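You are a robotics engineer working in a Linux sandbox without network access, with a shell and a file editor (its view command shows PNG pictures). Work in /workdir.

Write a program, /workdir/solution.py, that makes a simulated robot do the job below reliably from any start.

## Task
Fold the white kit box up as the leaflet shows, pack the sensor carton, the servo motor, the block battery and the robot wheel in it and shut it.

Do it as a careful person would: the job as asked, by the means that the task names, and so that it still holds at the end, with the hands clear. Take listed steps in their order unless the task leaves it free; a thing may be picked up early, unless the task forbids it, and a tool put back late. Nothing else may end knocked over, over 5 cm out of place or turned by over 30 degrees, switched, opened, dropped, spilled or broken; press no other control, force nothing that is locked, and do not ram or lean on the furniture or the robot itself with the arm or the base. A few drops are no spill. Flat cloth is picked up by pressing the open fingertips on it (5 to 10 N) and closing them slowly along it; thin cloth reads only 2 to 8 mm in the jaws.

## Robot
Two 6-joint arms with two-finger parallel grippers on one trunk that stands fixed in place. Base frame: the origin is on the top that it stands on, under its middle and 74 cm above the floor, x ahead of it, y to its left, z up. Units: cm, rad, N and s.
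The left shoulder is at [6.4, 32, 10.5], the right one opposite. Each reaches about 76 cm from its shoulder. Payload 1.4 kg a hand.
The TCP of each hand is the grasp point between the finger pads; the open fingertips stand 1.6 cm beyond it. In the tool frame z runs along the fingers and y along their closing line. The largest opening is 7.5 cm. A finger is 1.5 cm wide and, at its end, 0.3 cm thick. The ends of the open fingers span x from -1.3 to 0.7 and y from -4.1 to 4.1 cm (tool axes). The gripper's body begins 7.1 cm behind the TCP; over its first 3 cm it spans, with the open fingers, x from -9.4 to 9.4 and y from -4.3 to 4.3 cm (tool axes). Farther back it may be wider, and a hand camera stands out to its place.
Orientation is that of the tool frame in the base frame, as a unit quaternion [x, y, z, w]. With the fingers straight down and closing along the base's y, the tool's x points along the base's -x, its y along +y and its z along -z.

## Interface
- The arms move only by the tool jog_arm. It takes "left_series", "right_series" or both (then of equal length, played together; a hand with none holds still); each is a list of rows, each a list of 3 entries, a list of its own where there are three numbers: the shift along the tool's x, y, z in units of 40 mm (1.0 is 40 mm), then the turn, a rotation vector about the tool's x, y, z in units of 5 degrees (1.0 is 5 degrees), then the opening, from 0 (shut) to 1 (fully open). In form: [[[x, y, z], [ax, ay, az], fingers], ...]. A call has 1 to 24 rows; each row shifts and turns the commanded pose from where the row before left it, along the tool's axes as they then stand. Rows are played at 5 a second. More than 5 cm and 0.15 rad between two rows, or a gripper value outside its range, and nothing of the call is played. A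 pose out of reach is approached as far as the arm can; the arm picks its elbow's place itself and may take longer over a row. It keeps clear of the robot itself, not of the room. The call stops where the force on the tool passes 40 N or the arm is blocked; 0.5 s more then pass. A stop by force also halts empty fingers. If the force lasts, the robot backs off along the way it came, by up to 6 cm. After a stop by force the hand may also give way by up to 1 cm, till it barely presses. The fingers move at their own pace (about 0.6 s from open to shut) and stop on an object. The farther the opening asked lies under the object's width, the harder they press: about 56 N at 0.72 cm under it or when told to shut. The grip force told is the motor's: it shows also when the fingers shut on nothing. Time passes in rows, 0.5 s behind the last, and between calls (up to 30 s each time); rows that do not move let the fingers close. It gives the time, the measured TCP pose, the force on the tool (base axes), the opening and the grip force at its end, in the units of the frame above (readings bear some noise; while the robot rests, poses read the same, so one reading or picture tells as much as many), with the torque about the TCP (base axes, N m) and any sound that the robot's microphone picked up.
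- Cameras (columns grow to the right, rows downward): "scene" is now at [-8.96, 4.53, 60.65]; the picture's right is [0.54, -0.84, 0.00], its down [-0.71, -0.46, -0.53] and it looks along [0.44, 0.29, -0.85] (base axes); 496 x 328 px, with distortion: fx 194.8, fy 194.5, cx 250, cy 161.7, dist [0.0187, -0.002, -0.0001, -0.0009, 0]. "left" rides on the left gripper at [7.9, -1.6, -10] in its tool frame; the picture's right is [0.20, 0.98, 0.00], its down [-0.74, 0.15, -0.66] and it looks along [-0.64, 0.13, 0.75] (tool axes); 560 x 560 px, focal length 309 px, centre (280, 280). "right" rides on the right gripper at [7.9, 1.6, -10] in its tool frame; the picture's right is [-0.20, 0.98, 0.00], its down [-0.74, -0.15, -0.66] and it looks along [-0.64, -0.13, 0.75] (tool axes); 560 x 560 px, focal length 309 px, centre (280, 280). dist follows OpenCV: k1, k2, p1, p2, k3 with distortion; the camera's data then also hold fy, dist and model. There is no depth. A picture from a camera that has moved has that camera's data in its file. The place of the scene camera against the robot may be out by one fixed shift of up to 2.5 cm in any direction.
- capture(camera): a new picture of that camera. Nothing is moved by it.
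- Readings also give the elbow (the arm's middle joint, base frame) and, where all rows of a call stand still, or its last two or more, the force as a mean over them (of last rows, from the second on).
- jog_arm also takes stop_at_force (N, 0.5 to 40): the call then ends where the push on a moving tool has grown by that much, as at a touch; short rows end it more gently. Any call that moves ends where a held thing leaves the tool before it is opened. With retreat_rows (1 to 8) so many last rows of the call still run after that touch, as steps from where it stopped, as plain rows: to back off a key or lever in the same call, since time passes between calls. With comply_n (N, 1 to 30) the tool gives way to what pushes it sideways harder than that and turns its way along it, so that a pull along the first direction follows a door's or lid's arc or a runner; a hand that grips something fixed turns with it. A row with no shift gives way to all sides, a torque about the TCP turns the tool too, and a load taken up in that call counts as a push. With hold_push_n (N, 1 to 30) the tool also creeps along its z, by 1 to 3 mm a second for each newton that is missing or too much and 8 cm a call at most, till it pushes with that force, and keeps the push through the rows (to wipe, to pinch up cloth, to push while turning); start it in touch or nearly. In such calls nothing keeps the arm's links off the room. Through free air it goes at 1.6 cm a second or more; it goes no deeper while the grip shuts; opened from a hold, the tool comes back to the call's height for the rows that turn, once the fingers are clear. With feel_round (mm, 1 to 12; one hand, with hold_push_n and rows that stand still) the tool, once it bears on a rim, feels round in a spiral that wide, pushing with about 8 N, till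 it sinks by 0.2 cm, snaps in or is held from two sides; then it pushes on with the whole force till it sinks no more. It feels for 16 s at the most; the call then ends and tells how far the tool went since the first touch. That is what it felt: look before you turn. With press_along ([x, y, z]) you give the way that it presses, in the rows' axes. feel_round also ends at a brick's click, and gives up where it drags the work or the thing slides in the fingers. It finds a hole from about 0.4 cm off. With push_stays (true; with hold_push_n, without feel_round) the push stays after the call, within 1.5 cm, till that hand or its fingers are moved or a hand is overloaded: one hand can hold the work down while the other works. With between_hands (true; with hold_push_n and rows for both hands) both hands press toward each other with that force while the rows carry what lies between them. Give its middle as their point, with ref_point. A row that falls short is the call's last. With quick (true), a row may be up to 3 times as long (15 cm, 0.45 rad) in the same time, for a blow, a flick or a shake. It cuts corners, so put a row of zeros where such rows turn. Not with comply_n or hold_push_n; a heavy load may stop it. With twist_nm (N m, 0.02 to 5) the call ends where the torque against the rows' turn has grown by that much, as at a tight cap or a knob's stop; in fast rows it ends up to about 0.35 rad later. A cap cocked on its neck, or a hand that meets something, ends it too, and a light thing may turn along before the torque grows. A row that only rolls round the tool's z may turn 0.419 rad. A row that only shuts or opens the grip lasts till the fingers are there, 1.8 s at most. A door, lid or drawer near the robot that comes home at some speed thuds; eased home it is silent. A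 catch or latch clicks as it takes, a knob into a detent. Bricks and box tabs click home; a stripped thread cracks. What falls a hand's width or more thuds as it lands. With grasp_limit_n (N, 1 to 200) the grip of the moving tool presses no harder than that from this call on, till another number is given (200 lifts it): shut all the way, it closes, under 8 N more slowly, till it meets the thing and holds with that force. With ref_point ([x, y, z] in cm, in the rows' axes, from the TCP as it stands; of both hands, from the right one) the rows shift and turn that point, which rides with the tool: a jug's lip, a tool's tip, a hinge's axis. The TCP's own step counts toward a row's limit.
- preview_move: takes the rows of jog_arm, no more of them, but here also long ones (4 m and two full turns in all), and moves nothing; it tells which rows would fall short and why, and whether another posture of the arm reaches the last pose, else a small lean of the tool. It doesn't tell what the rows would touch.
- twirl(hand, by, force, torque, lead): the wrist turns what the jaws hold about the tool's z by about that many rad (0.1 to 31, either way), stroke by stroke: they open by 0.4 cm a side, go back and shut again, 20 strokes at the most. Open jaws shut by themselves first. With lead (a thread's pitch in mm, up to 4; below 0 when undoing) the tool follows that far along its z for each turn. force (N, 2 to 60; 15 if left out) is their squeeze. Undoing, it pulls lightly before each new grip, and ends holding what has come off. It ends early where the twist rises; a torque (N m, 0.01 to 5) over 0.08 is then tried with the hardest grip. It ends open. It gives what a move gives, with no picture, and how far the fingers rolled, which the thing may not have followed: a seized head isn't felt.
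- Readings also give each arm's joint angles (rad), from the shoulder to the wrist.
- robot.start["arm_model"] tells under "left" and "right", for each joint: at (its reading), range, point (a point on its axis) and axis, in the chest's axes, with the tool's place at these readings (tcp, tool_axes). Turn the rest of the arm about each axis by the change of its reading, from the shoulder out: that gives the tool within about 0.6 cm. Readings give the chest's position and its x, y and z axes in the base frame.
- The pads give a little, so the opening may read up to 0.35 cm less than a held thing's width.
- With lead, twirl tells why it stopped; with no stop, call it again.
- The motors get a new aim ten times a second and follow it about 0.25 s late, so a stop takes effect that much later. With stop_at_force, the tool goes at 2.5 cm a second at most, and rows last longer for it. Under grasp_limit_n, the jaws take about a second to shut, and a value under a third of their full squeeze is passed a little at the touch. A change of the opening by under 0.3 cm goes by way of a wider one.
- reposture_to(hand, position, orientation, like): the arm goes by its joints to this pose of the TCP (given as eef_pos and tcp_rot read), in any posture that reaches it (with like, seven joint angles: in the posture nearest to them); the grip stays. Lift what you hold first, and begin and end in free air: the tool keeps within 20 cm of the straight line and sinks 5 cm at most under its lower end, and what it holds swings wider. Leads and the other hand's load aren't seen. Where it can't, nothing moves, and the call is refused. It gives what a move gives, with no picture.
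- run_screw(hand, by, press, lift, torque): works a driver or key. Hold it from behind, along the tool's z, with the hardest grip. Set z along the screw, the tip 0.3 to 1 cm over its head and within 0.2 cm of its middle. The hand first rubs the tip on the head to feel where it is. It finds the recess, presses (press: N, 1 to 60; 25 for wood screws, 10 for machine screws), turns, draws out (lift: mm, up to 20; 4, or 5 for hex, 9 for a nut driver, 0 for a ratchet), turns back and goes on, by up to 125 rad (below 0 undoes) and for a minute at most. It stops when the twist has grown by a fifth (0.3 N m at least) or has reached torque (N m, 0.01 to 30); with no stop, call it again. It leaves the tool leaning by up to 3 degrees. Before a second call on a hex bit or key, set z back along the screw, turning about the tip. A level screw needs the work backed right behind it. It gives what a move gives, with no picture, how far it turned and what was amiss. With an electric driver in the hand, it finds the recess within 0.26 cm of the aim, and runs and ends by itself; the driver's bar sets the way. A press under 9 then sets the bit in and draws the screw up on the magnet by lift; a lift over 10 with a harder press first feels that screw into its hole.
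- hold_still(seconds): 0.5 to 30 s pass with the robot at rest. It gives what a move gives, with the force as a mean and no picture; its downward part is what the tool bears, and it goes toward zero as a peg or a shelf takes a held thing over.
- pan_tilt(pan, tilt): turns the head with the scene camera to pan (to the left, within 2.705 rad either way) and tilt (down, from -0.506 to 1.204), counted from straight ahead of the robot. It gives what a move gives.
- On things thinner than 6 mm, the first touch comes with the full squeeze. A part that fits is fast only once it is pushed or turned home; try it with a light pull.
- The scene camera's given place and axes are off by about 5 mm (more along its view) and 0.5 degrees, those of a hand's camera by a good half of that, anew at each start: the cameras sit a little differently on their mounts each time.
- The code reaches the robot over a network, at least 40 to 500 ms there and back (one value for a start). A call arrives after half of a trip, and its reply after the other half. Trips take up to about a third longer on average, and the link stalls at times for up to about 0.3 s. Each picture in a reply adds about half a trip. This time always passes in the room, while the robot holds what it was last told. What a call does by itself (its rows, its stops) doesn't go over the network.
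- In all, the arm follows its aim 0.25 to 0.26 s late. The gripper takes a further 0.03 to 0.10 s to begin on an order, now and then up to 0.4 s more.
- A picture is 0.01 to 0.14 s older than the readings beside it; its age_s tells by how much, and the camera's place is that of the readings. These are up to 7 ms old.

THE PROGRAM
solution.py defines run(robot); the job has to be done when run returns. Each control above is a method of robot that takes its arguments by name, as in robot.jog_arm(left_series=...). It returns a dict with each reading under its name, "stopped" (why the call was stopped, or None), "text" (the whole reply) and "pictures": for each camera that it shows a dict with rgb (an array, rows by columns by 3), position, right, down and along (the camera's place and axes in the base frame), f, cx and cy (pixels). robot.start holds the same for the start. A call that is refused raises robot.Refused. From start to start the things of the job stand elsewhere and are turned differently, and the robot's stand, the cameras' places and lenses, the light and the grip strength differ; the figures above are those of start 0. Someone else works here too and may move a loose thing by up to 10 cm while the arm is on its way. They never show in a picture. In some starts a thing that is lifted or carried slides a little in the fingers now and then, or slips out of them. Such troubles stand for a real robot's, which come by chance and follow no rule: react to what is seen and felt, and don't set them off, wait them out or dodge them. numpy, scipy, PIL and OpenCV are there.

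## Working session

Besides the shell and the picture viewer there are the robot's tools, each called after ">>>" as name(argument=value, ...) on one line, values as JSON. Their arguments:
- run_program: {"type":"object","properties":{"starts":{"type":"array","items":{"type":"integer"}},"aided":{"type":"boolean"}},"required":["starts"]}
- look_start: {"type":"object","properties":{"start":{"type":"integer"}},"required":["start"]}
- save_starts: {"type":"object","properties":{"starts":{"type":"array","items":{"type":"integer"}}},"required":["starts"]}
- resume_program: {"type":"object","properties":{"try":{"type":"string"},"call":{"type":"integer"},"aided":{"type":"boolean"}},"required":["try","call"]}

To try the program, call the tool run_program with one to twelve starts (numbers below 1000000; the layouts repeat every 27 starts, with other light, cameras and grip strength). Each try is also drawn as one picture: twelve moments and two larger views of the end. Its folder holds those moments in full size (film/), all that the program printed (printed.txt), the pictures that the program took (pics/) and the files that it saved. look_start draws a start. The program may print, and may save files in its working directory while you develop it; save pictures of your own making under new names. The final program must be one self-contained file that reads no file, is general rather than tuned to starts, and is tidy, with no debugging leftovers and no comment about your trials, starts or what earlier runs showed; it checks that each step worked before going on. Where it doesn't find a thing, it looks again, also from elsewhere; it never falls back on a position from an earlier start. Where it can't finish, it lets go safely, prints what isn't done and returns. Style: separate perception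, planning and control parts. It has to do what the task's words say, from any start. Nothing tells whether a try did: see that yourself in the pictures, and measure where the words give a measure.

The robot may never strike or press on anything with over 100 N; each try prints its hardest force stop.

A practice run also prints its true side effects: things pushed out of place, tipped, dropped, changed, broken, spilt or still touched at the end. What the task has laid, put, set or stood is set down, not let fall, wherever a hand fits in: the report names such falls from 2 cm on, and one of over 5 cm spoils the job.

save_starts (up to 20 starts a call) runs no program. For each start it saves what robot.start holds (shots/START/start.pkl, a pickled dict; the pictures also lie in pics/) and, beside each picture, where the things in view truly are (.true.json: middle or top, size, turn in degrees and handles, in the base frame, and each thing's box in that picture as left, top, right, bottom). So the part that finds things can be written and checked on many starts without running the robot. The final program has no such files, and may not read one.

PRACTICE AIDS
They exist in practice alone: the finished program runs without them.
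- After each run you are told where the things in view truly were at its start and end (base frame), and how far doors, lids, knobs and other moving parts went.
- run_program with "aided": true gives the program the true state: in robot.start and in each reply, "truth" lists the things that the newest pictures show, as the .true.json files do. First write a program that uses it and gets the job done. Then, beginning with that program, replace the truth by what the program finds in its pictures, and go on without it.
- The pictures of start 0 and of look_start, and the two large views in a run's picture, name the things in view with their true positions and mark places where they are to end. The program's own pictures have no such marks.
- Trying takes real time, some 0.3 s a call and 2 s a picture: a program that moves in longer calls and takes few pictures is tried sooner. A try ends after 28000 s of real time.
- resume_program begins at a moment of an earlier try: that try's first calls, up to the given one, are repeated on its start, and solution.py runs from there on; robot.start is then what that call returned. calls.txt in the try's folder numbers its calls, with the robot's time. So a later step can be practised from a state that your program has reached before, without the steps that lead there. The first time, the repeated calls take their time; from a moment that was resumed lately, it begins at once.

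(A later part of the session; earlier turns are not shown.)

```bash
cd /workdir && cat src/b_track.py
```

```text
# ======================================================================================================
# Perception
# ======================================================================================================

class View:
    """A picture with its camera."""

    def __init__(self, picture):
        self.rgb = np.asarray(picture['rgb'])
        self.position = np.array(picture['position'], float)
        self.axes = Rotation.from_matrix(np.column_stack([picture[k] for k in ('right', 'down', 'along')])).as_matrix()
        self.focal = np.array([picture['f'], picture.get('fy', picture['f'])])
        self.centre = np.array([picture['cx'], picture['cy']])
        self.radial = np.array(picture.get('dist', [0, 0]), float)[:2]
        self.size = np.array(self.rgb.shape[1::-1])
        self.hidden = np.zeros(self.rgb.shape[:2], np.uint8)

    @classmethod
    def planned(cls, hand, p, R):
        """What a hand's camera would take with the TCP at this pose."""
        right, down, along = (R @ CAMERA_AXES[hand]).T
        return cls(dict(rgb=np.empty((560, 560, 0)), position=p + R @ CAMERA_PLACE[hand], right=right, down=down, along=along, f=309, cx=280, cy=280))

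    def pixels(self, local):
        """Where points given in the camera's axes show."""
        xy = local[..., :2] / np.maximum(local[..., 2:], 0.5)
        r2 = np.minimum((xy ** 2).sum(-1, keepdims=True), 4)
        return xy * (1 + self.radial[0] * r2 + self.radial[1] * r2 ** 2) * self.focal + self.centre

    def project(self, points):
        return self.pixels((points - self.position) @ self.axes)

    def hide(self, points):
        """Marks the convex hull of these points as hidden by the robot."""
        if ((points - self.position) @ self.axes[:, 2]).min() > 0.5:
            hull = cv2.convexHull(np.clip(self.project(points), -5000, 5000).astype(np.int32))
            cv2.fillConvexPoly(self.hidden, hull, 1)
            cv2.polylines(self.hidden, [hull], True, 1, int(self.size[0] / 40))

    def hide_balls(self, centres, radii):
        local = (centres - self.position) @ self.axes
        for pixel, (x, y, z), radius in zip(self.pixels(local), local, radii):
            if z > 1 and np.hypot(x, y) < 1.6 * z + radius:
                size = (radius + 0.7) * self.focal[0] * np.sqrt(x * x + y * y + z * z) / z ** 2
                cv2.circle(self.hidden, tuple(int(c) for c in pixel), int(size), 1, -1)

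    def sees(self, pixels):
        inside = ((pixels > 3) & (pixels < self.size - 4)).all(-1)
        return inside & (nearest(self.hidden, pixels) == 0)


def sample(image, pixels):
    return map_coordinates(image, [pixels[..., 1], pixels[..., 0]], order=1, mode='nearest')


def nearest(image, pixels):
    i = np.clip(pixels + 0.5, 0, np.array(image.shape[1::-1]) - 1).astype(int)
    return image[i[..., 1], i[..., 0]]


def log_colours(view, blur):
    return cv2.GaussianBlur(np.log(view.rgb.astype(np.float32) + 8), (0, 0), blur)


def edge_samples(spacing=0.35):
    """Points along all cut edges of the flat blank: panel index, place, and outward direction."""
    rows = []
    for i, panel in enumerate(PANELS.values()):
        for a, b, normal in panel.cuts:
            n = int(np.linalg.norm(b - a) / spacing)
            rows += [(i, *(a + (b - a) * (k + 0.5) / n), CARD / 2, *normal, 0) for k in range(n)]
    rows = np.array(rows)
    return rows[:, 0].astype(int), rows[:, 1:4], rows[:, 4:]


EDGE_PANEL, EDGE_POINT, EDGE_OUTWARD = edge_samples()
CREASES = [(name, PANELS[name].pivot + np.outer(np.arange(-7.2, 7.3, 0.45), Y)) for name in ('wall top', 'inner wall', 'lid', 'flap')]


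def covered(points, eye, placed):
    """Which points of the box frame lie behind a panel, seen from the eye."""
    result = np.zeros(len(points), bool)
    for name, (R, t) in placed.items():
        panel, start, end = PANELS[name], (eye - t) @ R, (points - t) @ R
        ray = end - start
        for height in (0, CARD):
            share = (height - start[2]) / np.where(abs(ray[:, 2]) < 1e-9, 1e-9, ray[:, 2])
            hit = start[:2] + share[:, None] * ray[:, :2]
            within = (hit @ panel.normals.T - (panel.outline * panel.normals).sum(1) < 0.05).all(1)
            result |= within & (share > 0) & ((1 - share) * np.linalg.norm(ray, axis=1) > 0.15) & \
                ((abs(end[:, 2] - CARD / 2) > CARD / 2 + 0.01) | (height == CARD * (start[2] > 0)))
    return result


def cut_faces(view, eye, axes, middle, outward):
    """Where the brown faces of cut edges show in the picture, and how well, from 0 to 1."""
    local = (middle - eye) @ axes
    pixels, width = view.pixels(local), CARD * view.focal[0] * (unit(eye - middle) * outward).sum(-1) / np.maximum(local[..., 2], 4)
    return pixels, np.clip(width / 1.5 - 0.3, 0, 1) * view.sees(pixels) * (local[..., 2] > 4)


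def brown_lines(view):
    """A picture of the cut edges, which show as thin lines darker and browner than what lies beside them."""
    colours, kernel = log_colours(view, 0.9), np.ones((11, 11), np.uint8)
    darker = cv2.morphologyEx(colours[..., 2], cv2.MORPH_BLACKHAT, kernel)
    browner = cv2.morphologyEx(cv2.GaussianBlur(colours[..., 0] - colours[..., 2], (0, 0), 0.8), cv2.MORPH_TOPHAT, kernel)
    return np.clip(np.minimum(darker / 0.3, browner / 0.13) - 0.15, 0, 1) * (view.hidden == 0)


def crease_outlines(eye, placed):
    """Where bent creases outline the card: panel indices, points, the ways out, and the ways along."""
    rows = []
    for (name, points), side in itertools.product(CREASES, (1, -1)):
        R, t = placed[name]
        if R[2, 2] < 0.99:
            points = points @ R.T + t
            rows.append(np.c_[[list(PANELS).index(name)] * len(points), points, side * unit(np.cross(points - eye, Y))])
    rows = np.vstack(rows + [np.zeros((0, 7))])
    points, ways = rows[:, 1:4], rows[:, 4:]
    inside, outside = np.split(covered(np.vstack([points + gap * ways + 3 * unit(points - eye) for gap in (-0.4, 0.3)]), eye, placed), 2)
    keep = inside & ~outside
    return rows[keep, 0].astype(int), (points + CARD / 2 * ways)[keep], ways[keep], np.tile(Y, (keep.sum(), 1))


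class Edges:
    """The edges of the card as a camera at this pose in the box frame should show them."""

    def __init__(self, view, eye, axes, angles):
        placed = fold(angles)
        R = np.array([placed[name][0] for name in PANELS])[EDGE_PANEL]
        t = np.array([placed[name][1] for name in PANELS])[EDGE_PANEL]
        middle = np.einsum('nij,nj->ni', R, EDGE_POINT) + t
        outward = np.einsum('nij,nj->ni', R, EDGE_OUTWARD)
        toward = unit(eye - middle)
        facing = (toward * R[:, :, 2]).sum(1)
        points = middle + R[:, :, 2] * np.sign(facing)[:, None] * CARD / 2
        cut_shows = (toward * outward).sum(1) > 0.15
        cuts = (EDGE_PANEL, points, outward, np.cross(R[:, :, 2], outward),
                cut_shows | ((R[:, 2, 2] > 0.95) & (middle[:, 2] < 1)), *cut_faces(view, eye, axes, middle, outward))
        creases = crease_outlines(eye, placed)
        creases += tuple(np.zeros((len(creases[0]), *values.shape[1:]), values.dtype) for values in cuts[4:])
        shows = ((abs(facing) > 0.12) | cut_shows) & ~covered(points, eye, placed)
        rows = [np.concatenate([a[shows], b]) for a, b in zip(cuts, creases)]
        local = (rows[1] - eye) @ axes
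        keep = view.sees(view.pixels(local)) & (local[:, 2] > 4)
        self.panel, self.points, outward, along, self.darkens, self.cut_pixels, self.cut = (values[keep] for values in rows)
        self.placed, self.view, self.axes, self.local = placed, view, axes, local[keep]
        self.pixels = view.pixels(self.local)
        normals = unit(self.shift(along)) @ [[0, 1], [-1, 0]]
        self.normals = normals * np.sign((self.shift(outward) * normals).sum(1))[:, None]
        self.weight = np.maximum(self.cut, np.where(self.darkens, 0.4, 0.25))

    def shift(self, motion):
        """How the edges move in the picture as their points move like this in the box frame."""
        return (self.view.pixels(self.local + 1e-3 * motion @ self.axes) - self.pixels) / 1e-3

    def shifts(self, eye, hinges):
        """Picture motion for a shift and a turn of the camera and for each of these hinges."""
        motions = [-np.broadcast_to(a, self.points.shape) for a in (X, Y, Z)]
        motions += [np.cross(self.points - eye, a) for a in (X, Y, Z)]
        for name in hinges:
            R, t = self.placed[name]
            moved = np.isin(self.panel, CARRIED[name])[:, None]
            motions.append(moved * np.cross(R @ PANELS[name].axis, self.points - R @ PANELS[name].pivot - t) * np.pi / 180)
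        return np.stack([self.shift(m) for m in motions], -1)


def carried_by(name):
    return [list(PANELS).index(name)] + [i for k, p in PANELS.items() if p.parent == name for i in carried_by(k)]


CARRIED = {name: carried_by(name) for name in HINGES}


# The hinges whose angles are sought together.
HINGE_GROUPS = [FRONT_PARTS, ('back wall', 'lid')] + [(name,) for name in WALLS + FRONT_EARS + BACK_EARS + LID_EDGES]

SPRUNG = dict(zip(FRONT_PARTS, (50, 5, 76)))  # how the front rests once it has been rolled and has not caught
Fit = collections.namedtuple('Fit', 'x angles covariance edges weight support score')


class EdgeFit:
    """Fits the camera's pose in the box frame and some hinge angles to the card's edges in a picture."""

    SURPRISE = 9  # how much better angles that were not expected have to match

    def __init__(self, view, eye, axes, angles, hinges, covariance):
        self.view, self.eye, self.axes, self.angles, self.hinges = view, eye, axes, angles, hinges
        self.prior, self.prior_weight = covariance, np.linalg.inv(covariance)
        self.image = np.log(view.rgb[..., 2].astype(np.float32) + 25)
        self.sharp, self.brown = cv2.GaussianBlur(self.image, (0, 0), 0.8), brown_lines(view)
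        self.to_brown = np.minimum(cv2.distanceTransform((self.brown < 0.5).astype(np.uint8), cv2.DIST_L2, 3), 99)
        self.rng = np.random.default_rng(0)

    def state(self, x):
        angles = {**self.angles, **{name: self.angles.get(name, 0) + a for name, a in zip(self.hinges, x[6:])}}
        return self.eye + x[:3], from_rotvec(x[3:6]) @ self.axes, angles

    def edges(self, x):
        eye, axes, angles = self.state(x)
        edges = Edges(self.view, eye, axes, angles)
        return edges, edges.shifts(eye, self.hinges)

    def near_brown(self, pixels, reach):
        return np.exp(-0.5 * (nearest(self.to_brown, pixels) / reach) ** 2)

    def search(self, x, covariance, blur, count, keep):
        """The best few of many random guesses, judged on a blurred picture."""
        edges, shifts = self.edges(x)
        pick = self.rng.permutation(len(edges.pixels))[:160]
        soft = cv2.GaussianBlur(self.image, (0, 0), blur)
        slope = np.dstack([cv2.Sobel(soft, cv2.CV_32F, 1, 0), cv2.Sobel(soft, cv2.CV_32F, 0, 1)]) * blur / 8
        slope[self.view.hidden > 0] = 0
        slope[[0, -1]], slope[:, [0, -1]] = 0, 0
        steps = self.rng.standard_normal((count, len(x))) @ np.linalg.cholesky(covariance).T
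        steps[0] = 0
        moved = (steps @ shifts[pick].reshape(-1, len(x)).T).reshape(count, -1, 2)
        fall = -(nearest(slope, edges.pixels[pick] + moved) * edges.normals[pick]).sum(-1)
        score = np.tanh(np.where(edges.darkens[pick], fall, abs(fall) / 2) / 0.05) @ (1 - edges.cut[pick])
        score += 2 * self.near_brown(edges.cut_pixels[pick] + moved, blur) @ edges.cut[pick]
        score -= 0.3 * (((x + steps) @ self.prior_weight) * (x + steps)).sum(1)
        return x + steps[distinct(score, moved, 2 * blur, keep)]

    def refine(self, x, reaches=(8, 6, 4, 3, 2)):
        """Draws each edge to the nearest step in the picture, in ever shorter reaches."""
        for reach in reaches:
            edges, shifts = self.edges(x)
            offsets = np.arange(-reach - 1, reach + 1.01, 0.5)
            across = edges.normals[:, None] * offsets[:, None]
            values = sample(self.sharp, edges.pixels[:, None] + across)
            fall = values[:, :-2] - values[:, 2:]
            fall = np.where(edges.darkens[:, None], fall, abs(fall))
            trust = 1 - 0.8 * edges.cut[:, None] * (1 - self.near_brown(edges.cut_pixels[:, None] + across[:, 1:-1], 1.5))
            best = (trust * np.minimum(fall, 0.12 + fall / 8) * np.exp(-0.5 * (offsets[1:-1] / reach) ** 2))[:, 1:-1].argmax(1) + 1
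            rows = np.arange(len(best))
            before, peak, after = (fall[rows, best + k] for k in (-1, 0, 1))
            found = offsets[best + 1] + 0.25 * np.clip((after - before) / (2 * peak - before - after + 1e-6), -2, 2)
            strength = np.clip((peak - 0.015) / 0.03, 0, 1) * trust[rows, best]
            J = np.einsum('ni,nik->nk', edges.normals, shifts)
            step = np.zeros(len(x))
            for _ in range(5):
                weight = strength * (0.3 + 0.7 * edges.darkens) / (1 + ((found - J @ step) / (0.3 * reach)) ** 2) / max(1.5, reach / 3) ** 2
                information = J.T @ (J * weight[:, None]) + self.prior_weight
                step = np.linalg.solve(information, J.T @ (weight * found) - self.prior_weight @ x)
            x = x + step
        stepped = (abs(found - J @ step) < 1.0) & (peak > 0.03)
        matched = np.maximum(stepped * (1 - 0.3 * edges.cut), (edges.cut > 0.2) * self.near_brown(edges.cut_pixels + shifts @ step, 1.2))
        score, weight = edges.weight @ (2 * matched - 0.8) - 0.5 * x @ self.prior_weight @ x, edges.weight.sum()
        return Fit(x, self.state(x)[2], np.linalg.inv(information), edges, weight, edges.weight @ matched / (weight + 1e-9), score)

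    def rivals(self, fit, group):
        """Other angles for a group of hinges, anywhere in their range, at which their edges would lie on brown lines."""
        eye, axes, angles = self.state(fit.x)
        now = np.array([angles[name] for name in group])
        tried = np.vstack([now, self.rng.uniform(-3, 125 if len(group) == 1 else 100, ((120, 1200, 5000)[len(group) - 1], len(group)))])
        placed, faces = {PANELS[group[0]].parent: placement(PANELS[group[0]].parent, angles)}, []
        for i in CARRIED[group[0]]:
            name, panel = list(PANELS.items())[i]
            (R, t), S = placed[panel.parent], turn(panel.axis, np.radians(tried[:, group.index(name)] if name in group else angles[name]))
            placed[name] = R, t = R @ S, t + np.einsum('...ij,...j->...i', R, panel.pivot - S @ panel.pivot)
            points, outward = (values[EDGE_PANEL == i][::2] @ np.swapaxes(R, 1, 2) for values in (EDGE_POINT, EDGE_OUTWARD))
            faces.append(cut_faces(self.view, eye, axes, points + t[:, None], outward))
        pixels, cut = (np.concatenate(parts, 1) for parts in zip(*faces))
        score = (cut * (2 * self.near_brown(pixels, 2.5 + len(group) / 2) - 0.5)).sum(1)
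        score[(abs(tried - now).max(1) < 5) | (score < max(2, 0.8 * score[0]))] = -np.inf
        return [dict(zip(group, tried[k])) for k in distinct(score, pixels, 8, len(group) + 1)]

    def refit(self, fit, angles):
        """The fit that comes of starting from these angles."""
        fitter, index = copy.copy(self), [6 + self.hinges.index(name) for name in angles]
        fitter.angles, fitter.prior, x = {**self.angles, **angles}, self.prior.copy(), fit.x.copy()
        fitter.prior[index, index], x[index] = 100, 0
        fitter.prior_weight = np.linalg.inv(fitter.prior)
        return fitter, fitter.refine(x, (5, 4, 3, 2))

    def solve(self, hints):
        x = np.zeros(len(self.prior))
        edges, shifts = self.edges(x)
        if len(edges.pixels) < 20:
            return None
        spread = np.sqrt(np.einsum('nik,kl,nil->n', shifts, self.prior, shifts).mean())
        starts, covariance = [x], self.prior * 1.5
        for blur, count in ((6, 8000), (3, 3000)):
            if spread > blur:
                starts = [y for start in starts for y in self.search(start, covariance, blur, count, 5 if len(starts) == 1 else 1)]
                J = shifts.reshape(-1, len(x))
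                covariance = np.linalg.inv(self.prior_weight + 3 * J.T @ J / len(J) / (2 * blur) ** 2)
        fit = max((self.refine(start) for start in starts), key=lambda fit: fit.score)
        fitter, spreads = self, dict(zip(self.hinges, np.sqrt(np.diag(self.prior))[6:]))
        for group in [group for group in HINGE_GROUPS if group[0] in self.hinges]:
            hinted = [{name: hint[name] for name in group} for hint in hints if group[0] in hint and max(spreads[name] for name in group) > 2.5]
            for angles in [hint for hint in hinted if any(abs(hint[name] - fit.angles[name]) > 6 for name in group)] + fitter.rivals(fit, group):
                other_fitter, other = fitter.refit(fit, angles)
                surprise = min(sum(((other.angles[name] - self.angles[name]) / spreads[name]) ** 2 / 2 for name in group), self.SURPRISE)
                if other.score - 1 - surprise * (1 + (min(spreads[name] for name in group) < 2)) > fit.score:
                    fitter, fit = other_fitter, other
        return fit


def distinct(score, pixels, apart, count):
    """The best few guesses whose pixels lie well apart."""
    chosen = []
    for k in np.argsort(-score)[:200]:
        if len(chosen) < count and np.isfinite(score[k]) and all(np.linalg.norm(pixels[k] - pixels[j], axis=1).mean() > apart for j in chosen):
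            chosen.append(k)
    return chosen


class Estimate:
    """A Kalman filter over the errors of both arms and the pose of the box on the table.

    Each arm has 18 errors: its joints' zeros, the seat of its hand and the seat of its base.
    """

    ARM_SPREAD = np.r_[[0.012] * 3, [0.04] * 3, [0.25] * 3, [0.02] * 3, [0.3] * 3, [0.01] * 3]
    PICTURE_SPREAD = np.r_[[0.07] * 3, [0.003] * 3]
    SLOT = {'left': slice(0, 18), 'right': slice(18, 36), 'box': slice(36, 39)}

    def __init__(self):
        self.x = np.zeros(39)
        self.covariance = np.diag(np.r_[self.ARM_SPREAD, self.ARM_SPREAD, 1, 1, 1] ** 2)
        self.camera_seat = {hand: np.zeros(3) for hand in HANDS}
        self.angles = {name: 0.0 for name in HINGES}
        self.former, self.angle_spread = dict(self.angles), dict(self.angles)

    @property
    def origin(self):
        return np.array([*self.x[36:38], 0])

    @property
    def heading(self):
        return turn(Z, self.x[38])

    def place_box(self, pose, shift, twist):
        self.x[36:] = pose
        self.covariance[36:], self.covariance[:, 36:] = 0, 0
        self.box_may_have_moved(shift, twist)

    def box_may_have_moved(self, shift, twist):
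        self.covariance[36:, 36:] += np.diag([shift, shift, twist]) ** 2

    def expect(self, name, angle, spread):
        self.former[name], self.angles[name], self.angle_spread[name] = self.angles[name], angle, spread

    @staticmethod
    def sensitivity(hand, q, at):
        points, _, _, R = arm_chain(hand, q)
        seat = np.block([[R, -skew(at - points[-1]) @ R], [0 * R, R]])
        base = np.block([[np.eye(3), -skew(at - shoulder(hand) * [1, 1, 0])], [0 * R, np.eye(3)]])
        return np.hstack([jacobian(hand, q, at), seat, base])

    def true_pose(self, hand, q):
        """Where the TCP truly is when the joints read q."""
        x = self.x[self.SLOT[hand]]
        points, _, _, R = arm_chain(hand, q + x[:6])
        wrist, R, lean = points[-1] + R @ x[6:9], R @ from_rotvec(x[9:12]), from_rotvec(x[15:])
        foot = shoulder(hand) * [1, 1, 0]
        return foot + x[12:15] + lean @ (wrist + R @ (WRIST_TO_TCP - self.camera_seat[hand]) - foot), lean @ R

    def joints_for(self, hand, p, R):
        """The joint readings at which the TCP truly has this pose."""
        x = self.x[self.SLOT[hand]]
        foot, lean = shoulder(hand) * [1, 1, 0], from_rotvec(x[15:])
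        wrist = foot + (p - R @ (WRIST_TO_TCP - self.camera_seat[hand]) - foot - x[12:15]) @ lean
        R = lean.T @ R @ from_rotvec(x[9:12]).T
        return inverse(hand, wrist + R @ (WRIST_TO_TCP - x[6:9]), R)[0] - x[:6]

    def correct(self, view, hand, q):
        """Moves the camera of a hand's picture to where it truly is."""
        (p, R), (true_p, true_R) = forward(hand, q), self.true_pose(hand, q)
        view.position = true_p + true_R @ ((view.position - p) @ R + self.camera_seat[hand])
        view.axes = true_R @ R.T @ view.axes

    def observation(self, hand, q, position):
        """How the state moves a hand camera against the box, in the box's axes."""
        H = np.zeros((6, 39))
        H[:, self.SLOT[hand]] = self.sensitivity(hand, q, position)
        H[:2, 36:38], H[:3, 38], H[5, 38] = -np.eye(2), np.cross(position - self.origin, Z), -1
        return np.kron(np.eye(2), self.heading.T) @ H

    def prior(self, view, hand, q):
        """The hinges that may have turned, and how unsure they and the camera's pose against the box are."""
        H = self.observation(hand, q, view.position)
        hinges = [name for group in HINGE_GROUPS if any(self.angle_spread[name] for name in group) for name in group]
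        prior = np.diag(np.r_[self.PICTURE_SPREAD, [max(self.angle_spread[name], 0.5) for name in hinges]] ** 2)
        prior[:6, :6] += H @ self.covariance @ H.T
        return H, hinges, prior

    def doubt_after(self, view, hand, q, wanted):
        """How unsure the wanted hinges would be after this view, and how many points of edges it would show."""
        _, hinges, prior = self.prior(view, hand, q)
        eye = (view.position - self.origin) @ self.heading
        edges = Edges(view, eye, self.heading.T @ view.axes, self.angles)
        J = np.einsum('ni,nik->nk', edges.normals, edges.shifts(eye, hinges)) * np.maximum(0.3 * edges.cut, np.where(edges.darkens, 0.12, 0.05))[:, None]
        spread = np.sqrt(np.diag(np.linalg.inv(J.T @ J + np.linalg.inv(prior))))[6:]
        return sum(spread[hinges.index(name)] for name in wanted), edges.weight.sum()

    def fit_box(self, view, hand, q):
        """Fits the box in a corrected picture and takes in what that tells: True if it matches, None if too little of it is in view."""
        H, hinges, prior = self.prior(view, hand, q)
        fit = self.last_fit = EdgeFit(view, (view.position - self.origin) @ self.heading, self.heading.T @ view.axes, self.angles, hinges, prior).solve([self.former, SPRUNG])
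        if fit is None or fit.weight < 25:
            return None
        if fit.support < 0.6 or fit.x[:6] @ np.linalg.solve(prior[:6, :6], fit.x[:6]) > 60:
            return False
        gain = self.covariance @ H.T @ np.linalg.inv(prior[:6, :6])
        self.x = self.x + gain @ fit.x[:6]
        self.covariance = self.covariance - gain @ (prior[:6, :6] - fit.covariance[:6, :6]) @ gain.T
        self.angles = fit.angles
        for name, variance in zip(hinges, np.diag(fit.covariance)[6:]):
            self.angle_spread[name] = max(np.sqrt(variance), 0.7)
        return True


def hide_robot(view, arms):
    """Hides the mast, the feet and these balls of the arms."""
    for balls in [MAST, (np.array([shoulder(hand) * [1, 1, 0.4] for hand in HANDS]), [5.5] * 2), *arms]:
        view.hide_balls(*balls)


def hide_own_hand(view, p, R, opening):
    for finger in (1, -1):
        for a, b in zip(FINGER_SECTIONS, FINGER_SECTIONS[1:]):
            corners = [(x, finger * (opening / 2 + y), z) for z, back, thick in (a, b) for x in (FINGER_FRONT, back) for y in (0, thick)]
            view.hide(p + np.array(corners) @ R.T)
    view.hide(p + np.array(list(itertools.product((-9.4, 0.9), (-5.2, 5.2), (-6.3, -12)))) @ R.T)


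# The ends of the open fingers as their outlines show them to the hand's camera, in the tool frame.
OUTLINED_TIPS = np.array([[0.56, -3.96, 1.55], [0.56, 3.96, 1.55]])


def fingertip_pixel(grey, near):
    """The end of the dark finger that points up the picture near this pixel, or None."""
    left, top = (near - [26, 26]).astype(int)
    window = cv2.resize(grey[top:top + 60, left:left + 52], None, fx=4, fy=4, interpolation=cv2.INTER_LINEAR)
    dark, bright = np.percentile(window, 6), np.median(window[:100])
    labels = cv2.connectedComponents((window < (dark + bright) / 2).astype(np.uint8))[1]
    rows, columns = np.nonzero(labels == np.bincount(labels[-1], minlength=2)[1:].argmax() + 1)
    if bright - dark < 35 or len(rows) < 1500 or not 20 < rows.min() < 190:
        return None
    end = np.sort(rows)[20]
    return np.array([left + (columns[(rows > end + 6) & (rows < end + 24)].mean() + 0.5) / 4, top + (end + 0.5) / 4]) - 0.5


def camera_seat_error(grey, view, p, R):
    """How far the hand's camera sits from its stated place, in the tool's axes, judged by the open fingers."""
    tips = p + OUTLINED_TIPS @ R.T
    stated = view.project(tips)
    seen = [fingertip_pixel(grey, pixel) for pixel in stated]
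    if any(pixel is None for pixel in seen):
        return None
    motions = [np.broadcast_to(-a, tips.shape) for a in R.T] + [np.cross(tips - view.position, view.axes[:, 2])]
    J = np.column_stack([(view.project(tips + 1e-3 * m) - stated).ravel() / 1e-3 for m in motions])
    weights = np.diag(1 / np.array([0.3, 0.3, 0.3, 0.006]) ** 2)
    return np.linalg.solve(J.T @ J / 0.25 + weights, J.T @ (np.array(seen) - stated).ravel() / 0.25)[:3]
```

```bash
cd /workdir && cat src/c_plan.py src/c_zplanner.py
```

```text
# ======================================================================================================
# Planning
# ======================================================================================================

class Stop:
    """One stop of a hand's path: a point of the tool, its place, the tool's axes and the opening.

    With a force, the arm is aimed so far beyond the place that the point presses with that force.
    """

    def __init__(self, place, axes, opening, point=None, force=(0, 0, 0)):
        self.place, self.axes, self.opening = np.array(place, float), axes, opening
        self.point = fingertip(0, 0) if point is None else point
        self.force = np.array(force, float)

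    @property
    def tcp(self):
        return self.place - self.axes @ self.point

    def but(self, **changes):
        return Stop(**{**vars(self), **changes})

    def shifted(self, by):
        return self.but(place=self.place + by)

    def backed(self, by):
        return self.but(place=self.place - by * self.axes[:, 2], force=np.zeros(3))

    def seen_from(self, origin, heading):
        return self.but(place=origin + heading @ self.place, axes=heading @ self.axes, force=heading @ self.force)


def between(a, b, step=1.0, twist=0.1):
    """Stops along the straight way from a to b, without a."""
    start, w = a.tcp + a.axes @ b.point, to_rotvec(b.axes @ a.axes.T)
    n = int(np.ceil(max(np.linalg.norm(b.place - start) / step, np.linalg.norm(w) / twist,
                        abs(b.opening - a.opening) / 2.5, np.linalg.norm(b.force - a.force) / 5, 1)))
    return [Stop(start + t * (b.place - start), from_rotvec(t * w) @ a.axes, a.opening + t * (b.opening - a.opening),
                 b.point, a.force + t * (b.force - a.force)) for t in np.arange(1, n + 1) / n]


def through(stops, step=1.0, twist=0.1):
    return [stop for a, b in zip(stops, stops[1:]) for stop in between(a, b, step, twist)]


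# Balls that fill a finger (from its inner face), the hand and its camera: x, y, z, radius.
FINGER_BALLS = np.array([(0.1, 0.1, 1.1, 0.5), (0, 0.2, -0.7, 0.6), (-1.8, 0.2, -0.8, 0.6),
                         (-0.2, 0.5, -2.8, 0.9), (-2.4, 0.5, -2.8, 0.9), (-4.6, 0.5, -3.1, 0.9)] +
                        [(x, 1.3, -5.7, 1.5) for x in (-8.1, -5.6, -3.1, -0.6)])
HAND_BALLS = np.array([(x, y, -8.4, 2.0) for x in (-7.5, -4.4, -1.2) for y in (-2.8, 2.8)] +
                      [(-4.4, 0, -11.6, 3.8), (-4.4, 0, -16.6, 3.8), (0.5, 0, -12, 2), (4.2, 0.8, -12, 1.8), (8.3, 1.6, -10.7, 2.4)])
TIP_BALLS, BLADE_BALLS = 6, 12
MAST_RADIUS, FOOT_RADIUS = 4.5, 7.5


def arm_balls(hand, q, opening):
    """Centres and radii of balls that fill an arm; the fingertips come first."""
    points, axes, p, R = arm_chain(hand, q)
    fingers = np.repeat(FINGER_BALLS, 2, 0)
    balls = np.vstack([fingers, HAND_BALLS * [1, -SIDE[hand], 1, 1]])
    local = np.broadcast_to(balls[:, :3], (*np.shape(opening), len(balls), 3)).copy()
    local[..., :len(fingers), 1] = (fingers[:, 1] + np.asarray(opening)[..., None] / 2) * np.resize([1, -1], len(fingers))
    links = [points[4] + 7.2 * SIDE[hand] * axes[4], (points[3] + points[4]) / 2]
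    links += [points[3] + t * (points[2] - points[3]) for t in np.linspace(0, 1, 6)]
    links += [points[2] + t * (points[1] - points[2]) for t in np.linspace(0.2, 1, 5)]
    centres = np.concatenate([p[..., None, :] + local @ np.swapaxes(R, -1, -2), np.stack(links, -2)], -2)
    return centres, np.r_[balls[:, 3], 3.8, 4.4, 4.4, [3.8] * 4, 6.2, [3.8] * 5]


PARKED_BALLS = {hand: arm_balls(hand, PARKED, FULL_OPENING) for hand in HANDS}
ARMS_APART = 1.3


class Solid:
    """A convex body, given by its faces."""

    def __init__(self, corners):
        self.faces = np.unique(ConvexHull(corners).equations.round(4), axis=0)

    def distance(self, points):
        return functools.reduce(np.maximum, (points @ face[:3] + face[3] for face in self.faces))


def raised_panels(states, names=tuple(PANELS)):
    """The panels that stand off the table in any of these states of the box, each with its placement."""
    found = {}
    for angles in states:
        for name in names:
            R, t = placement(name, angles)
            corners = PANELS[name].outline @ R[:, :2].T + t
            if corners[:, 2].max() > 0.35:
                found[name, corners.round(1).tobytes()] = PANELS[name], R, t, corners.min(0), corners.max(0)
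    return list(found.values())


def card_clearance(centres, radii, panels, enough=3.0):
    """The least room between these panels and each set of balls in the box frame."""
    points, sizes = centres.reshape(-1, 3), np.broadcast_to(radii, centres.shape[:-1]).ravel()
    gaps = np.full(len(points), enough)
    low = np.flatnonzero(points[:, 2] - sizes < max([high[2] for *_, high in panels], default=0) + enough)
    points, sizes = points[low], sizes[low]
    for panel, R, t, lowest, highest in panels:
        near = np.flatnonzero(np.maximum(lowest - points, points - highest).max(1) < sizes + enough)
        local = (points[near] - t) @ R
        beside = (local[:, :2] @ panel.normals.T - (panel.outline * panel.normals).sum(1)).max(1, initial=0)
        gaps[low[near]] = np.minimum(gaps[low[near]], np.hypot(beside, local[:, 2] - CARD / 2) - CARD / 2 - sizes[near])
    return gaps.reshape(centres.shape[:-1]).min(-1, initial=enough)


def body_clearance(hand, centres, radii):
    """Room toward the mast, the arm's own upper arm and the feet of both arms."""
    own = len(radii) - 11
    hand_balls, upper_arm = (centres[..., :own, :], radii[:own]), (centres[..., -4:, :], np.array([4, 4.5, 5.5, 7]))
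    feet = [np.hypot(np.linalg.norm(centres[..., :own, :2] - shoulder(arm)[:2], axis=-1), np.maximum(centres[..., :own, 2] - top, 0)) - size
            for arm, top, size in ((hand, 8, FOOT_RADIUS - 1.5), (OTHER[hand], 12, FOOT_RADIUS))]
    return np.min([(np.linalg.norm(centres[..., :2], axis=-1) - MAST_RADIUS - np.minimum(radii, 4.4)).min(-1),
                   mutual_clearance(hand_balls, upper_arm), (np.minimum(*feet) - radii[:own]).min(-1)], 0)


def mutual_clearance(a, b):
    squares = (a[0] ** 2).sum(-1)[..., :, None] + (b[0] ** 2).sum(-1)[..., None, :] - 2 * a[0] @ np.swapaxes(b[0], -1, -2)
    return (np.sqrt(np.maximum(squares, 0)) - a[1][:, None] - b[1]).min((-1, -2))


class Room:
    """What the arms have to keep clear of."""

    def __init__(self, estimate):
        self.estimate, self.solids, self.walls, self.table_edges = estimate, {}, [], []
        self.rng = np.random.default_rng(0)

    def furnish(self, edges, kinds):
        """Takes in the table's edges and what lies beyond each."""
        self.table_edges, self.walls = edges, [edge - 0.5 * Z for edge, kind in zip(edges, kinds) if kind == 'wall']
        for (a, b, c), kind in zip(edges, kinds):
            if kind == 'bench':
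                self.solids['bench', a, b] = Solid(block((80, 300, 12), (-c - 44, 0)) @ turn(Z, np.arctan2(b, a)).T)

    def table_margin(self, points):
        return np.min([points[..., :2] @ edge[:2] + edge[2] for edge in self.table_edges] + [0 * points[..., 0] + 50], 0)

    def card_room(self, points):
        """Room for card at these points toward the things that stand about, and toward the robot's feet."""
        things = [points[..., :2] @ wall[:2] + wall[2] for wall in self.walls] + [solid.distance(points) for solid in self.solids.values()]
        feet = [np.linalg.norm(points[..., :2] - foot[:2], axis=-1) - 5 for foot in (0 * X, shoulder('left'), shoulder('right'))]
        return np.min(things + [0 * points[..., 0] + 50], 0), np.min(feet, 0)

    def fixed_clearance(self, centres, radii):
        """Room toward the table, the walls and the things that stand about."""
        gaps = [centres[..., 2] - CARD] + [centres[..., :2] @ wall[:2] + wall[2] for wall in self.walls]
        return (np.min(gaps + [solid.distance(centres) for solid in self.solids.values()], 0) - radii).min(-1)

    def box_clearance(self, centres, radii, panels):
        return card_clearance((centres - self.estimate.origin) @ self.estimate.heading, radii, panels)

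    def clearance(self, hand, q, opening, other, panels):
        balls = arm_balls(hand, q, opening)
        return np.min([self.fixed_clearance(*balls), body_clearance(hand, *balls) + 1, self.box_clearance(*balls, panels),
                       mutual_clearance(balls, other) - 0.5], 0)

    def route(self, hand, start, goal, opening, other, margin=2.0):
        """Joint angles by way of which an arm gets from start to goal through free air, or None."""
        rng, scale = self.rng, np.array([30, 30, 25, 20, 17, 10])
        clearance = functools.partial(self.clearance, hand, opening=opening, other=other, panels=raised_panels([self.estimate.angles]))
        ends = clearance(np.array([start, goal]))

        def free(a, b):
            q = np.linspace(a, b, int(np.linalg.norm((b - a) * scale) / 1.5) + 2)
            needed = np.minimum(margin, np.min([gap - 0.3 + 0.1 * np.linalg.norm((q - end) * scale, axis=1)
                                                for gap, end in zip(ends, (start, goal))], 0))
            return (clearance(q) >= needed).all()

        if free(start, goal):
            return [goal]
        for count, spread in ((120, 0.3), (400, 0.6), (400, 0.25)):
            q = start + rng.uniform(-0.1, 1.1, (count, 1)) * (goal - start) + rng.normal(0, spread, (count, 6)) - [0, 0.15, 0.15, 0, 0, 0]
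            lifted = [inverse(hand, p + way * d, R)[0] for p, R in (forward(hand, start), forward(hand, goal))
                      for way in (Z, -R[:, 2]) for d in (3, 7)]
            drawn_in = [np.r_[base, end[1:] - [back, 0.1, -0.15, 0, 0]] for end in (start, goal) for back in (0.2, 0.5)
                        for base in np.linspace(start[0], goal[0], 4)]
            q = np.clip(np.vstack([lifted, drawn_in, q]), JOINT_MIN + 0.06, JOINT_MAX - 0.06)
            q = np.vstack([start, goal, q[clearance(q) > margin]])
            lengths = np.linalg.norm((q[:, None] - q) * scale, axis=-1) + 3
            checked = set()
            for _ in range(250):
                cost, before = dijkstra(lengths ** 1.1, indices=0, return_predecessors=True)
                if np.isinf(cost[1]):
                    break
                path = [1]
                while path[-1]:
                    path.append(before[path[-1]])
                for a, b in zip(path, path[1:]):
                    if (a, b) not in checked and not free(q[a], q[b]):
                        lengths[a, b] = lengths[b, a] = 0
                        break
                    checked.add((a, b))
                else:
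                    return [q[i] for i in path[-2::-1]]
        return None


class Planner:
    """Chooses the hand and the way to do a fold, and where the other hand holds the box down meanwhile."""

    ENOUGH, LEAST, MOST_LAG = 1.5, 0.3, 12.0

    def __init__(self, estimate, room):
        self.estimate, self.room, self.rng = estimate, room, np.random.default_rng(0)
        self.lenience = 0.0
        self.forgive()

    def forgive(self):
        self.misgivings, self.bad_holds = collections.Counter(), []

    def distrust(self, task, hand, option, amount):
        """Makes a way that has not worked less likely to be chosen again."""
        self.misgivings[type(task), task.name, hand, str(option)] += amount

    def reach(self, hand, tcp, axes, force):
        """For tool poses in the box frame: the joints' true angles, their aims under the load, and their margin."""
        heading = self.estimate.heading
        tcp, axes = self.estimate.origin + tcp @ heading.T, heading @ axes
        (q, margin), read = inverse(hand, tcp, axes), self.estimate.joints_for(hand, tcp, axes)
        points, joint_axes, _, _ = arm_chain(hand, q)
        torques = np.stack([(np.cross(a, tcp - c) * (force @ heading.T)).sum(-1) for c, a in zip(points, joint_axes)], -1)
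        give = torques / 100 / JOINT_STIFFNESS
        slack = np.min([read - JOINT_MIN, JOINT_MAX - read, read + give - JOINT_MIN, JOINT_MAX - read - give], (0, -1))
        lag = np.linalg.norm(forward(hand, q + give)[0] - tcp, axis=-1)
        return np.stack([q, read + give]), np.min([10 * margin + 0.5, 10 * slack, self.MOST_LAG - lag], 0)

    def space(self, hand, q, opening, panels, skip):
        """The room that the arm has at these angles and aims, and the balls that it then fills."""
        centres, radii = arm_balls(hand, q, opening)
        return np.min([self.room.fixed_clearance(centres[0, :, BLADE_BALLS:], radii[BLADE_BALLS:]),
                       body_clearance(hand, centres, radii).min(0),
                       self.room.box_clearance(centres[0, :, skip:], radii[skip:], panels)], 0), centres, radii

    def ways(self, task):
        """The ways in which a hand can follow one of a task's paths, best first: worth, hand, option, balls."""
        paths = task.paths
        if not paths:
            return []
        stops, ends = [stop for *_, path in paths for stop in path], np.cumsum([len(path) for *_, path in paths])
        tcp, axes, opening, force = (np.array([getattr(stop, key) for stop in stops]) for key in ('tcp', 'axes', 'opening', 'force'))
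        panels, found = raised_panels([task.still]), []
        for hand in task.hands:
            q, margin = self.reach(hand, tcp, axes, force)
            for (cost, option, _), a, b in zip(paths, np.r_[0, ends], ends):
                if margin[a:b].min() > self.LEAST:
                    gaps, centres, radii = self.space(hand, q[:, a:b], opening[a:b], panels, task.touching)
                    safety = min(margin[a:b].min(), gaps.min() + task.slack, self.ENOUGH)
                    balls = np.vstack(centres[:, ::2]), radii
                    if safety > self.LEAST and (task.hold_on or mutual_clearance(balls, PARKED_BALLS[OTHER[hand]]).min() > ARMS_APART):
                        found.append((safety - cost - self.misgivings[type(task), task.name, hand, str(option)], hand, option, balls))
        return sorted(found, key=lambda way: -way[0])

    def holds(self, hand, task):
        """All ways for a hand to hold the box down for a task, best first: worth, places, axes, points and balls."""
        places, axes, points, cost = (np.concatenate(parts) for parts in zip(*map(hold_options, task.hold_on)))
        tcp = places - np.einsum('nij,nj->ni', axes, points)
        q, margin = self.reach(hand, tcp, axes, -task.hold_force * Z)
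        for by in hovers(places)[:-1]:
            hover, room = self.reach(hand, tcp + by, axes, 0 * Z)
            margin = np.minimum(margin, room)
            if places[0, 2] > 1:
                margin = np.minimum(margin, body_clearance(hand, *arm_balls(hand, hover[0], 0.0)))
        ok = np.flatnonzero((margin > self.LEAST) & (self.room.table_margin(self.estimate.origin + places @ self.estimate.heading.T) > 2.5))
        gaps, centres, radii = self.space(hand, q[:, ok], 0.0, raised_panels(task.states, task.hold_clears), 0)
        safety = np.min([margin[ok], gaps, centres[0, :, TIP_BALLS:BLADE_BALLS, 2].min(1) - 0.7], 0)
        cost = cost + np.maximum(q[0, :, 0] - 1.7, 0) + sum(np.linalg.norm(places - place, axis=1) < 2.5 for arm, place in self.bad_holds if arm == hand)
        worth = np.minimum(safety, self.ENOUGH) - cost[ok] - 0.03 * np.linalg.norm(places[ok] - task.near, axis=1)
        order = [i for i in np.argsort(-worth) if safety[i] > self.LEAST]
        balls = np.concatenate(centres[:, order, BLADE_BALLS:-1], 1), np.tile(radii[BLADE_BALLS:-1], 2)
        return worth[order], places[ok][order], axes[ok][order], points[ok][order], balls

    def with_holder(self, ways, task):
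        """The best of these ways together with a place for the other hand."""
        best, holds = (-np.inf, None), {}
        for worth, hand, option, (centres, radii) in ways:
            if OTHER[hand] not in holds:
                holds[OTHER[hand]] = self.holds(OTHER[hand], task)
            value, places, axes, points, (held, sizes) = holds[OTHER[hand]]
            swept = centres[:, BLADE_BALLS:-1].reshape(-1, 3), np.tile(radii[BLADE_BALLS:-1], len(centres))
            hopeful = np.flatnonzero(worth + value > best[0] + 0.05)
            thick, heavy = swept[1] > 3, sizes > 3
            coarse = mutual_clearance((held[hopeful][:, heavy], sizes[heavy]), (swept[0][thick][::3], swept[1][thick][::3]))
            for chunk in np.array_split(hopeful[coarse > ARMS_APART], max(1, (coarse > ARMS_APART).sum() // 30)):
                if not len(chunk) or worth + value[chunk[0]] < best[0] + 0.05:
                    break
                gap = mutual_clearance((held[chunk], sizes), swept) - ARMS_APART
                total = np.where(gap > 0, worth + value[chunk] + np.minimum(gap / 1.5 - self.ENOUGH, 0), -np.inf)
                i = chunk[total.argmax()]
                if total.max() > best[0]:
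                    best = total.max(), (hand, option, Stop(places[i], axes[i], 0.0, points[i], -task.hold_force * Z))
        return best

    def choose(self, task):
        """The worth of the best way to do a task, and that way: hand, option and the other hand's hold."""
        if any(self.room.table_margin(self.estimate.origin + self.estimate.heading @ point) < 1.5 for point in task.backed):
            return -np.inf, None
        ways = self.ways(task)
        if task.sequel:
            sequels = [task.sequel(*way[1:3]) for way in ways]
            worths = {key: self.choose(sequel)[0] for key, sequel in {sequel.key: sequel for sequel in sequels}.items()}
            ways = sorted(((way[0] + min(worths[sequel.key] - 2, 0) / 2, *way[1:]) for way, sequel in zip(ways, sequels)
                           if np.isfinite(worths[sequel.key])), key=lambda way: -way[0])
        if task.hold_on:
            return self.with_holder(ways, task)
        return (ways[0][0], (*ways[0][1:3], None)) if ways else (-np.inf, None)

    def grips(self, hand, part, others):
        """The ways in which a hand can take a part up from among others, each with a cost."""
        found, solids, panels = [], [Solid(other.corners()) for other in others], raised_panels([self.estimate.angles])
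        for option in itertools.product(range(0, 360, 30 if part.round else 90), (0, -15, 15, -30, 30)):
            grip = part.grip(*option).seen_from(part.place, part.axes)
            q = self.estimate.joints_for(hand, grip.tcp + np.outer((0, 3, Pack.HEIGHT), Z), np.array([grip.axes] * 3))
            centres, radii = arm_balls(hand, q, grip.opening)
            reach = 10 * min(inverse(hand, grip.tcp + Pack.HEIGHT * Z, grip.axes)[1], np.minimum(q - JOINT_MIN, JOINT_MAX - q).min())
            room = min(self.room.fixed_clearance(centres[:, BLADE_BALLS:], radii[BLADE_BALLS:]).min(), body_clearance(hand, centres, radii).min(),
                       self.room.box_clearance(centres, radii, panels).min(),
                       mutual_clearance((centres, radii), PARKED_BALLS[OTHER[hand]]).min() - ARMS_APART)
            gap = min([(solid.distance(centres) - radii).min() for solid in solids] + [1])
            if min(reach, room) > self.LEAST:
                found.append((abs(option[1]) / 40 + max(1 - reach, 0) + 1.5 * max(0.5 - gap, 0), option))
        return found

    def outlooks(self, hand, focus, distances, other, count=3000):
        """Random free postures in which a hand's camera has this point in view above the fingers."""
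        rng = np.random.default_rng(self.rng.integers(1 << 30))
        R = turn(Z, rng.uniform(0, 2 * np.pi, count)) @ turn(Y, rng.uniform(0, 1, count) + np.pi) @ turn(Z, rng.uniform(0, 2 * np.pi, count))
        ray = unit(np.c_[rng.uniform(-0.45, 0.45, count), rng.uniform(-0.55, -0.3, count), np.ones(count)]) @ CAMERA_AXES[hand].T
        p = focus - np.einsum('nij,nj->ni', R, CAMERA_PLACE[hand] + rng.uniform(*distances, (count, 1)) * ray)
        q = self.estimate.joints_for(hand, p, R)
        steep = np.einsum('nj,nj->n', R[:, 2], ray) < -0.65
        ok = np.flatnonzero((inverse(hand, p, R)[1] > 0.05) & (np.minimum(q - JOINT_MIN, JOINT_MAX - q).min(1) > 0.1) & steep)
        ok = ok[self.room.clearance(hand, q[ok], 4.0, other, raised_panels([self.estimate.angles])) > 2.5]
        return q[ok], p[ok], R[ok]

    def calibration_postures(self, hand, other, count=5):
        """Low postures with the box in view that tell the most about an arm's errors."""
        estimate = self.estimate
        q = self.rng.uniform([-1.4, -0.6, 0.9, -0.3, 0.6, -1.9], [1.5, 1.0, 2.5, 1.45, 2.5, 1.9], (120000, 6))
        p, R = forward(hand, q)
        eyes = p + R @ CAMERA_PLACE[hand]
        x, y, z = np.einsum('nij,ni->jn', R @ CAMERA_AXES[hand], estimate.origin - eyes)
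        in_view = (abs(x) < 0.3 * z) & (abs(y + 0.4 * z) < 0.2 * z) & (np.linalg.norm(estimate.origin - eyes, axis=1) < 32)
        ok = np.flatnonzero(in_view & (abs(p[:, 2] - 10) < 4) & (R[:, 2, 2] < -0.6) & (abs(p[:, 0] - 23) < 15))[:400]
        ok = ok[self.room.clearance(hand, q[ok], FULL_OPENING, other, []) > 2.9][:150]
        observations = [estimate.observation(hand, q[i], eyes[i]) for i in ok]
        at_tips = np.vstack([np.zeros(39)] + [estimate.observation(hand, q[i], p[i])[:3] for i in ok])
        P, noise, chosen = estimate.covariance, 2 * np.diag(estimate.PICTURE_SPREAD ** 2), []
        for _ in range(min(count, len(ok))):
            after = [P - P @ H.T @ np.linalg.solve(H @ P @ H.T + noise, H @ P) for H in observations]
            best = np.argmin(np.tensordot(after, at_tips.T @ at_tips))
            P = after[best]
            chosen.append(q[ok[best]])
        return sorted(chosen, key=lambda q: q[5])

    def overlook(self, hand, place, now, other, elsewhere=False):
        """A posture from which the hand's camera looks steeply down on this place, or None."""
        q, p, R = self.outlooks(hand, place, (23, 30), other)
        steepness = unit(p + R @ CAMERA_PLACE[hand] - place)[:, 2]
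        effort = np.linalg.norm(q - now, axis=1)
        return q[(effort / 10 - 3 * steepness + 3 * elsewhere * (effort < 0.8)).argmin()] if len(q) else None

    def viewpoint(self, hand, hinges, now, other, elsewhere=False):
        """A posture, not far from the present one, from which the box and these hinges show well."""
        placed, estimate = fold(self.estimate.angles), self.estimate
        focus = np.mean([PANELS[name].outline.mean(0) @ placed[name][0][:, :2].T + placed[name][1] for name in hinges] or [-3 * X], 0)
        q, p, R = self.outlooks(hand, estimate.origin + estimate.heading @ (0.75 * focus), (22, 30), other)
        effort = np.linalg.norm((q - now) * [1.5, 1.5, 1.2, 1, 1, 0.5], axis=1)
        costs = {}
        for i in np.argsort(effort + 9 * elsewhere * (effort < 0.7))[:320 if elsewhere else 120:4]:
            view = View.planned(hand, p[i], R[i])
            hide_own_hand(view, p[i], R[i], 0.0)
            hide_robot(view, [other])
            doubt, points = estimate.doubt_after(view, hand, q[i], hinges)
            costs[i] = doubt + 300 / (points + 1) + effort[i] / 4
        return q[min(costs, key=costs.get)] if costs else None

    def worth_at(self, tasks, pose=None):
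        """How well each of these tasks goes with the box where it is, or at this pose, up to the first that does not go."""
        estimate = copy.copy(self.estimate)
        estimate.x = np.r_[estimate.x[:36], estimate.x[36:] if pose is None else pose]
        planner, worths = copy.copy(self), []
        planner.estimate, planner.room = estimate, copy.copy(self.room)
        planner.room.estimate = estimate
        if pose is not None:
            planner.forgive()
        for task in tasks:
            worth = planner.choose(task)[0] - self.ENOUGH * bool(task.hold_on)
            if worth < task.least_worth - self.lenience:
                break
            worths.append(worth)
        return worths


class Moves:
    """The poses on the table to which the box can be slid from where it is, and the ways there."""

    AXES = np.arange(12, 39, 2), np.arange(-34, 35, 2), np.radians(np.arange(0, 360, 10))
    SWEET_SPOT = np.array([26, 0])

    def __init__(self, estimate, room):
        self.room, self.now, self.poses = room, estimate.x[36:].copy(), np.stack(np.meshgrid(*self.AXES, indexing='ij'), -1).reshape(-1, 3)
        placed = fold(estimate.angles)
        rim = np.vstack([np.linspace(panel.outline, np.roll(panel.outline, 1, 0), 4)[1:].reshape(-1, 2) @ placed[name][0][:, :2].T + placed[name][1]
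                         for name, panel in PANELS.items()])
        rim = rim[np.unique((rim / [2, 2, 6]).round(), axis=0, return_index=True)[1]]
        things, feet = (gaps.min(-1) for gaps in room.card_room(self.placed(rim)))
        self.footing = room.table_margin(self.placed(PANELS['bottom'].outline @ np.eye(2, 3))).min(-1)
        self.free = (things > 2) & (feet > 0.5) & (self.footing > 1)
        toll = 1 + 15 * np.maximum(2 - things, 0) + 2 * np.maximum(1.5 - feet, 0) + 2 * np.maximum(-1 - self.footing, 0)
        toll += np.maximum(np.hypot(self.poses[:, 0] - 24, self.poses[:, 1] / 2.2) - 9, 0) / 2
        index = np.arange(len(self.poses)).reshape([len(axis) for axis in self.AXES])
        links = []
        for step in itertools.product((-1, 0, 1), repeat=3):
            a, b = index.ravel(), np.roll(index, step, (0, 1, 2)).ravel()
            length = self.apart(self.poses[a], self.poses[b])
            links.append(np.c_[length * (toll[a] + toll[b]) / 2, a, b][length < 5])
        cost, a, b = np.vstack(links).T
        self.cost, self.before = dijkstra(coo_matrix((cost, (a.astype(int), b.astype(int)))), return_predecessors=True,
                                          indices=self.apart(self.poses, self.now).argmin())

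    @staticmethod
    def apart(a, b):
        return np.hypot(np.linalg.norm((a - b)[..., :2], axis=-1), 24 * np.sin((a - b)[..., 2] / 2))

    def placed(self, points):
        return points @ np.swapaxes(turn(Z, self.poses[:, 2]), 1, 2) + (self.poses * [1, 1, 0])[:, None]

    def promising(self, tasks):
        """Well spread poses, those first that bring the work between the arms at the least effort."""
        work = self.placed(np.mean([task.near for task in tasks], 0)[None])[:, 0, :2]
        facing = turn(Z, self.poses[:, 2]) @ np.mean([task.facing for task in tasks], 0)
        cost = np.linalg.norm((work - self.SWEET_SPOT) / [4, 8], axis=1) - 2 * facing[:, 0] + self.cost / 60
        cost -= 2 * tasks[0].crosswise * np.minimum(abs(np.sin(self.poses[:, 2])), 0.85)
        backed = [point for task in tasks for point in task.backed]
        cost[~self.free | (self.room.table_margin(self.placed(np.array([0 * X] + backed))).min(1) < 2.5)] = np.inf
        while np.isfinite(cost.min()):
            best = cost.argmin()
            yield best
            distance = self.apart(self.poses, self.poses[best])
            cost += np.where(distance < 3, np.inf, 1.5 * np.exp(-(distance / 7) ** 2))

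    def way_to(self, goal):
        """The poses on the way to a goal, in the box's present frame."""
        nodes = [goal]
        while self.before[nodes[-1]] >= 0:
            nodes.append(self.before[nodes[-1]])
        way = np.vstack([self.now, self.poses[nodes[-2::-1] or [goal]]]) - self.now
        way[:, 2] = np.unwrap(way[:, 2])
        way[1:-1] = (way[:-2] + way[1:-1] + way[2:]) / 3
        return way[1:] @ turn(Z, self.now[2])
```

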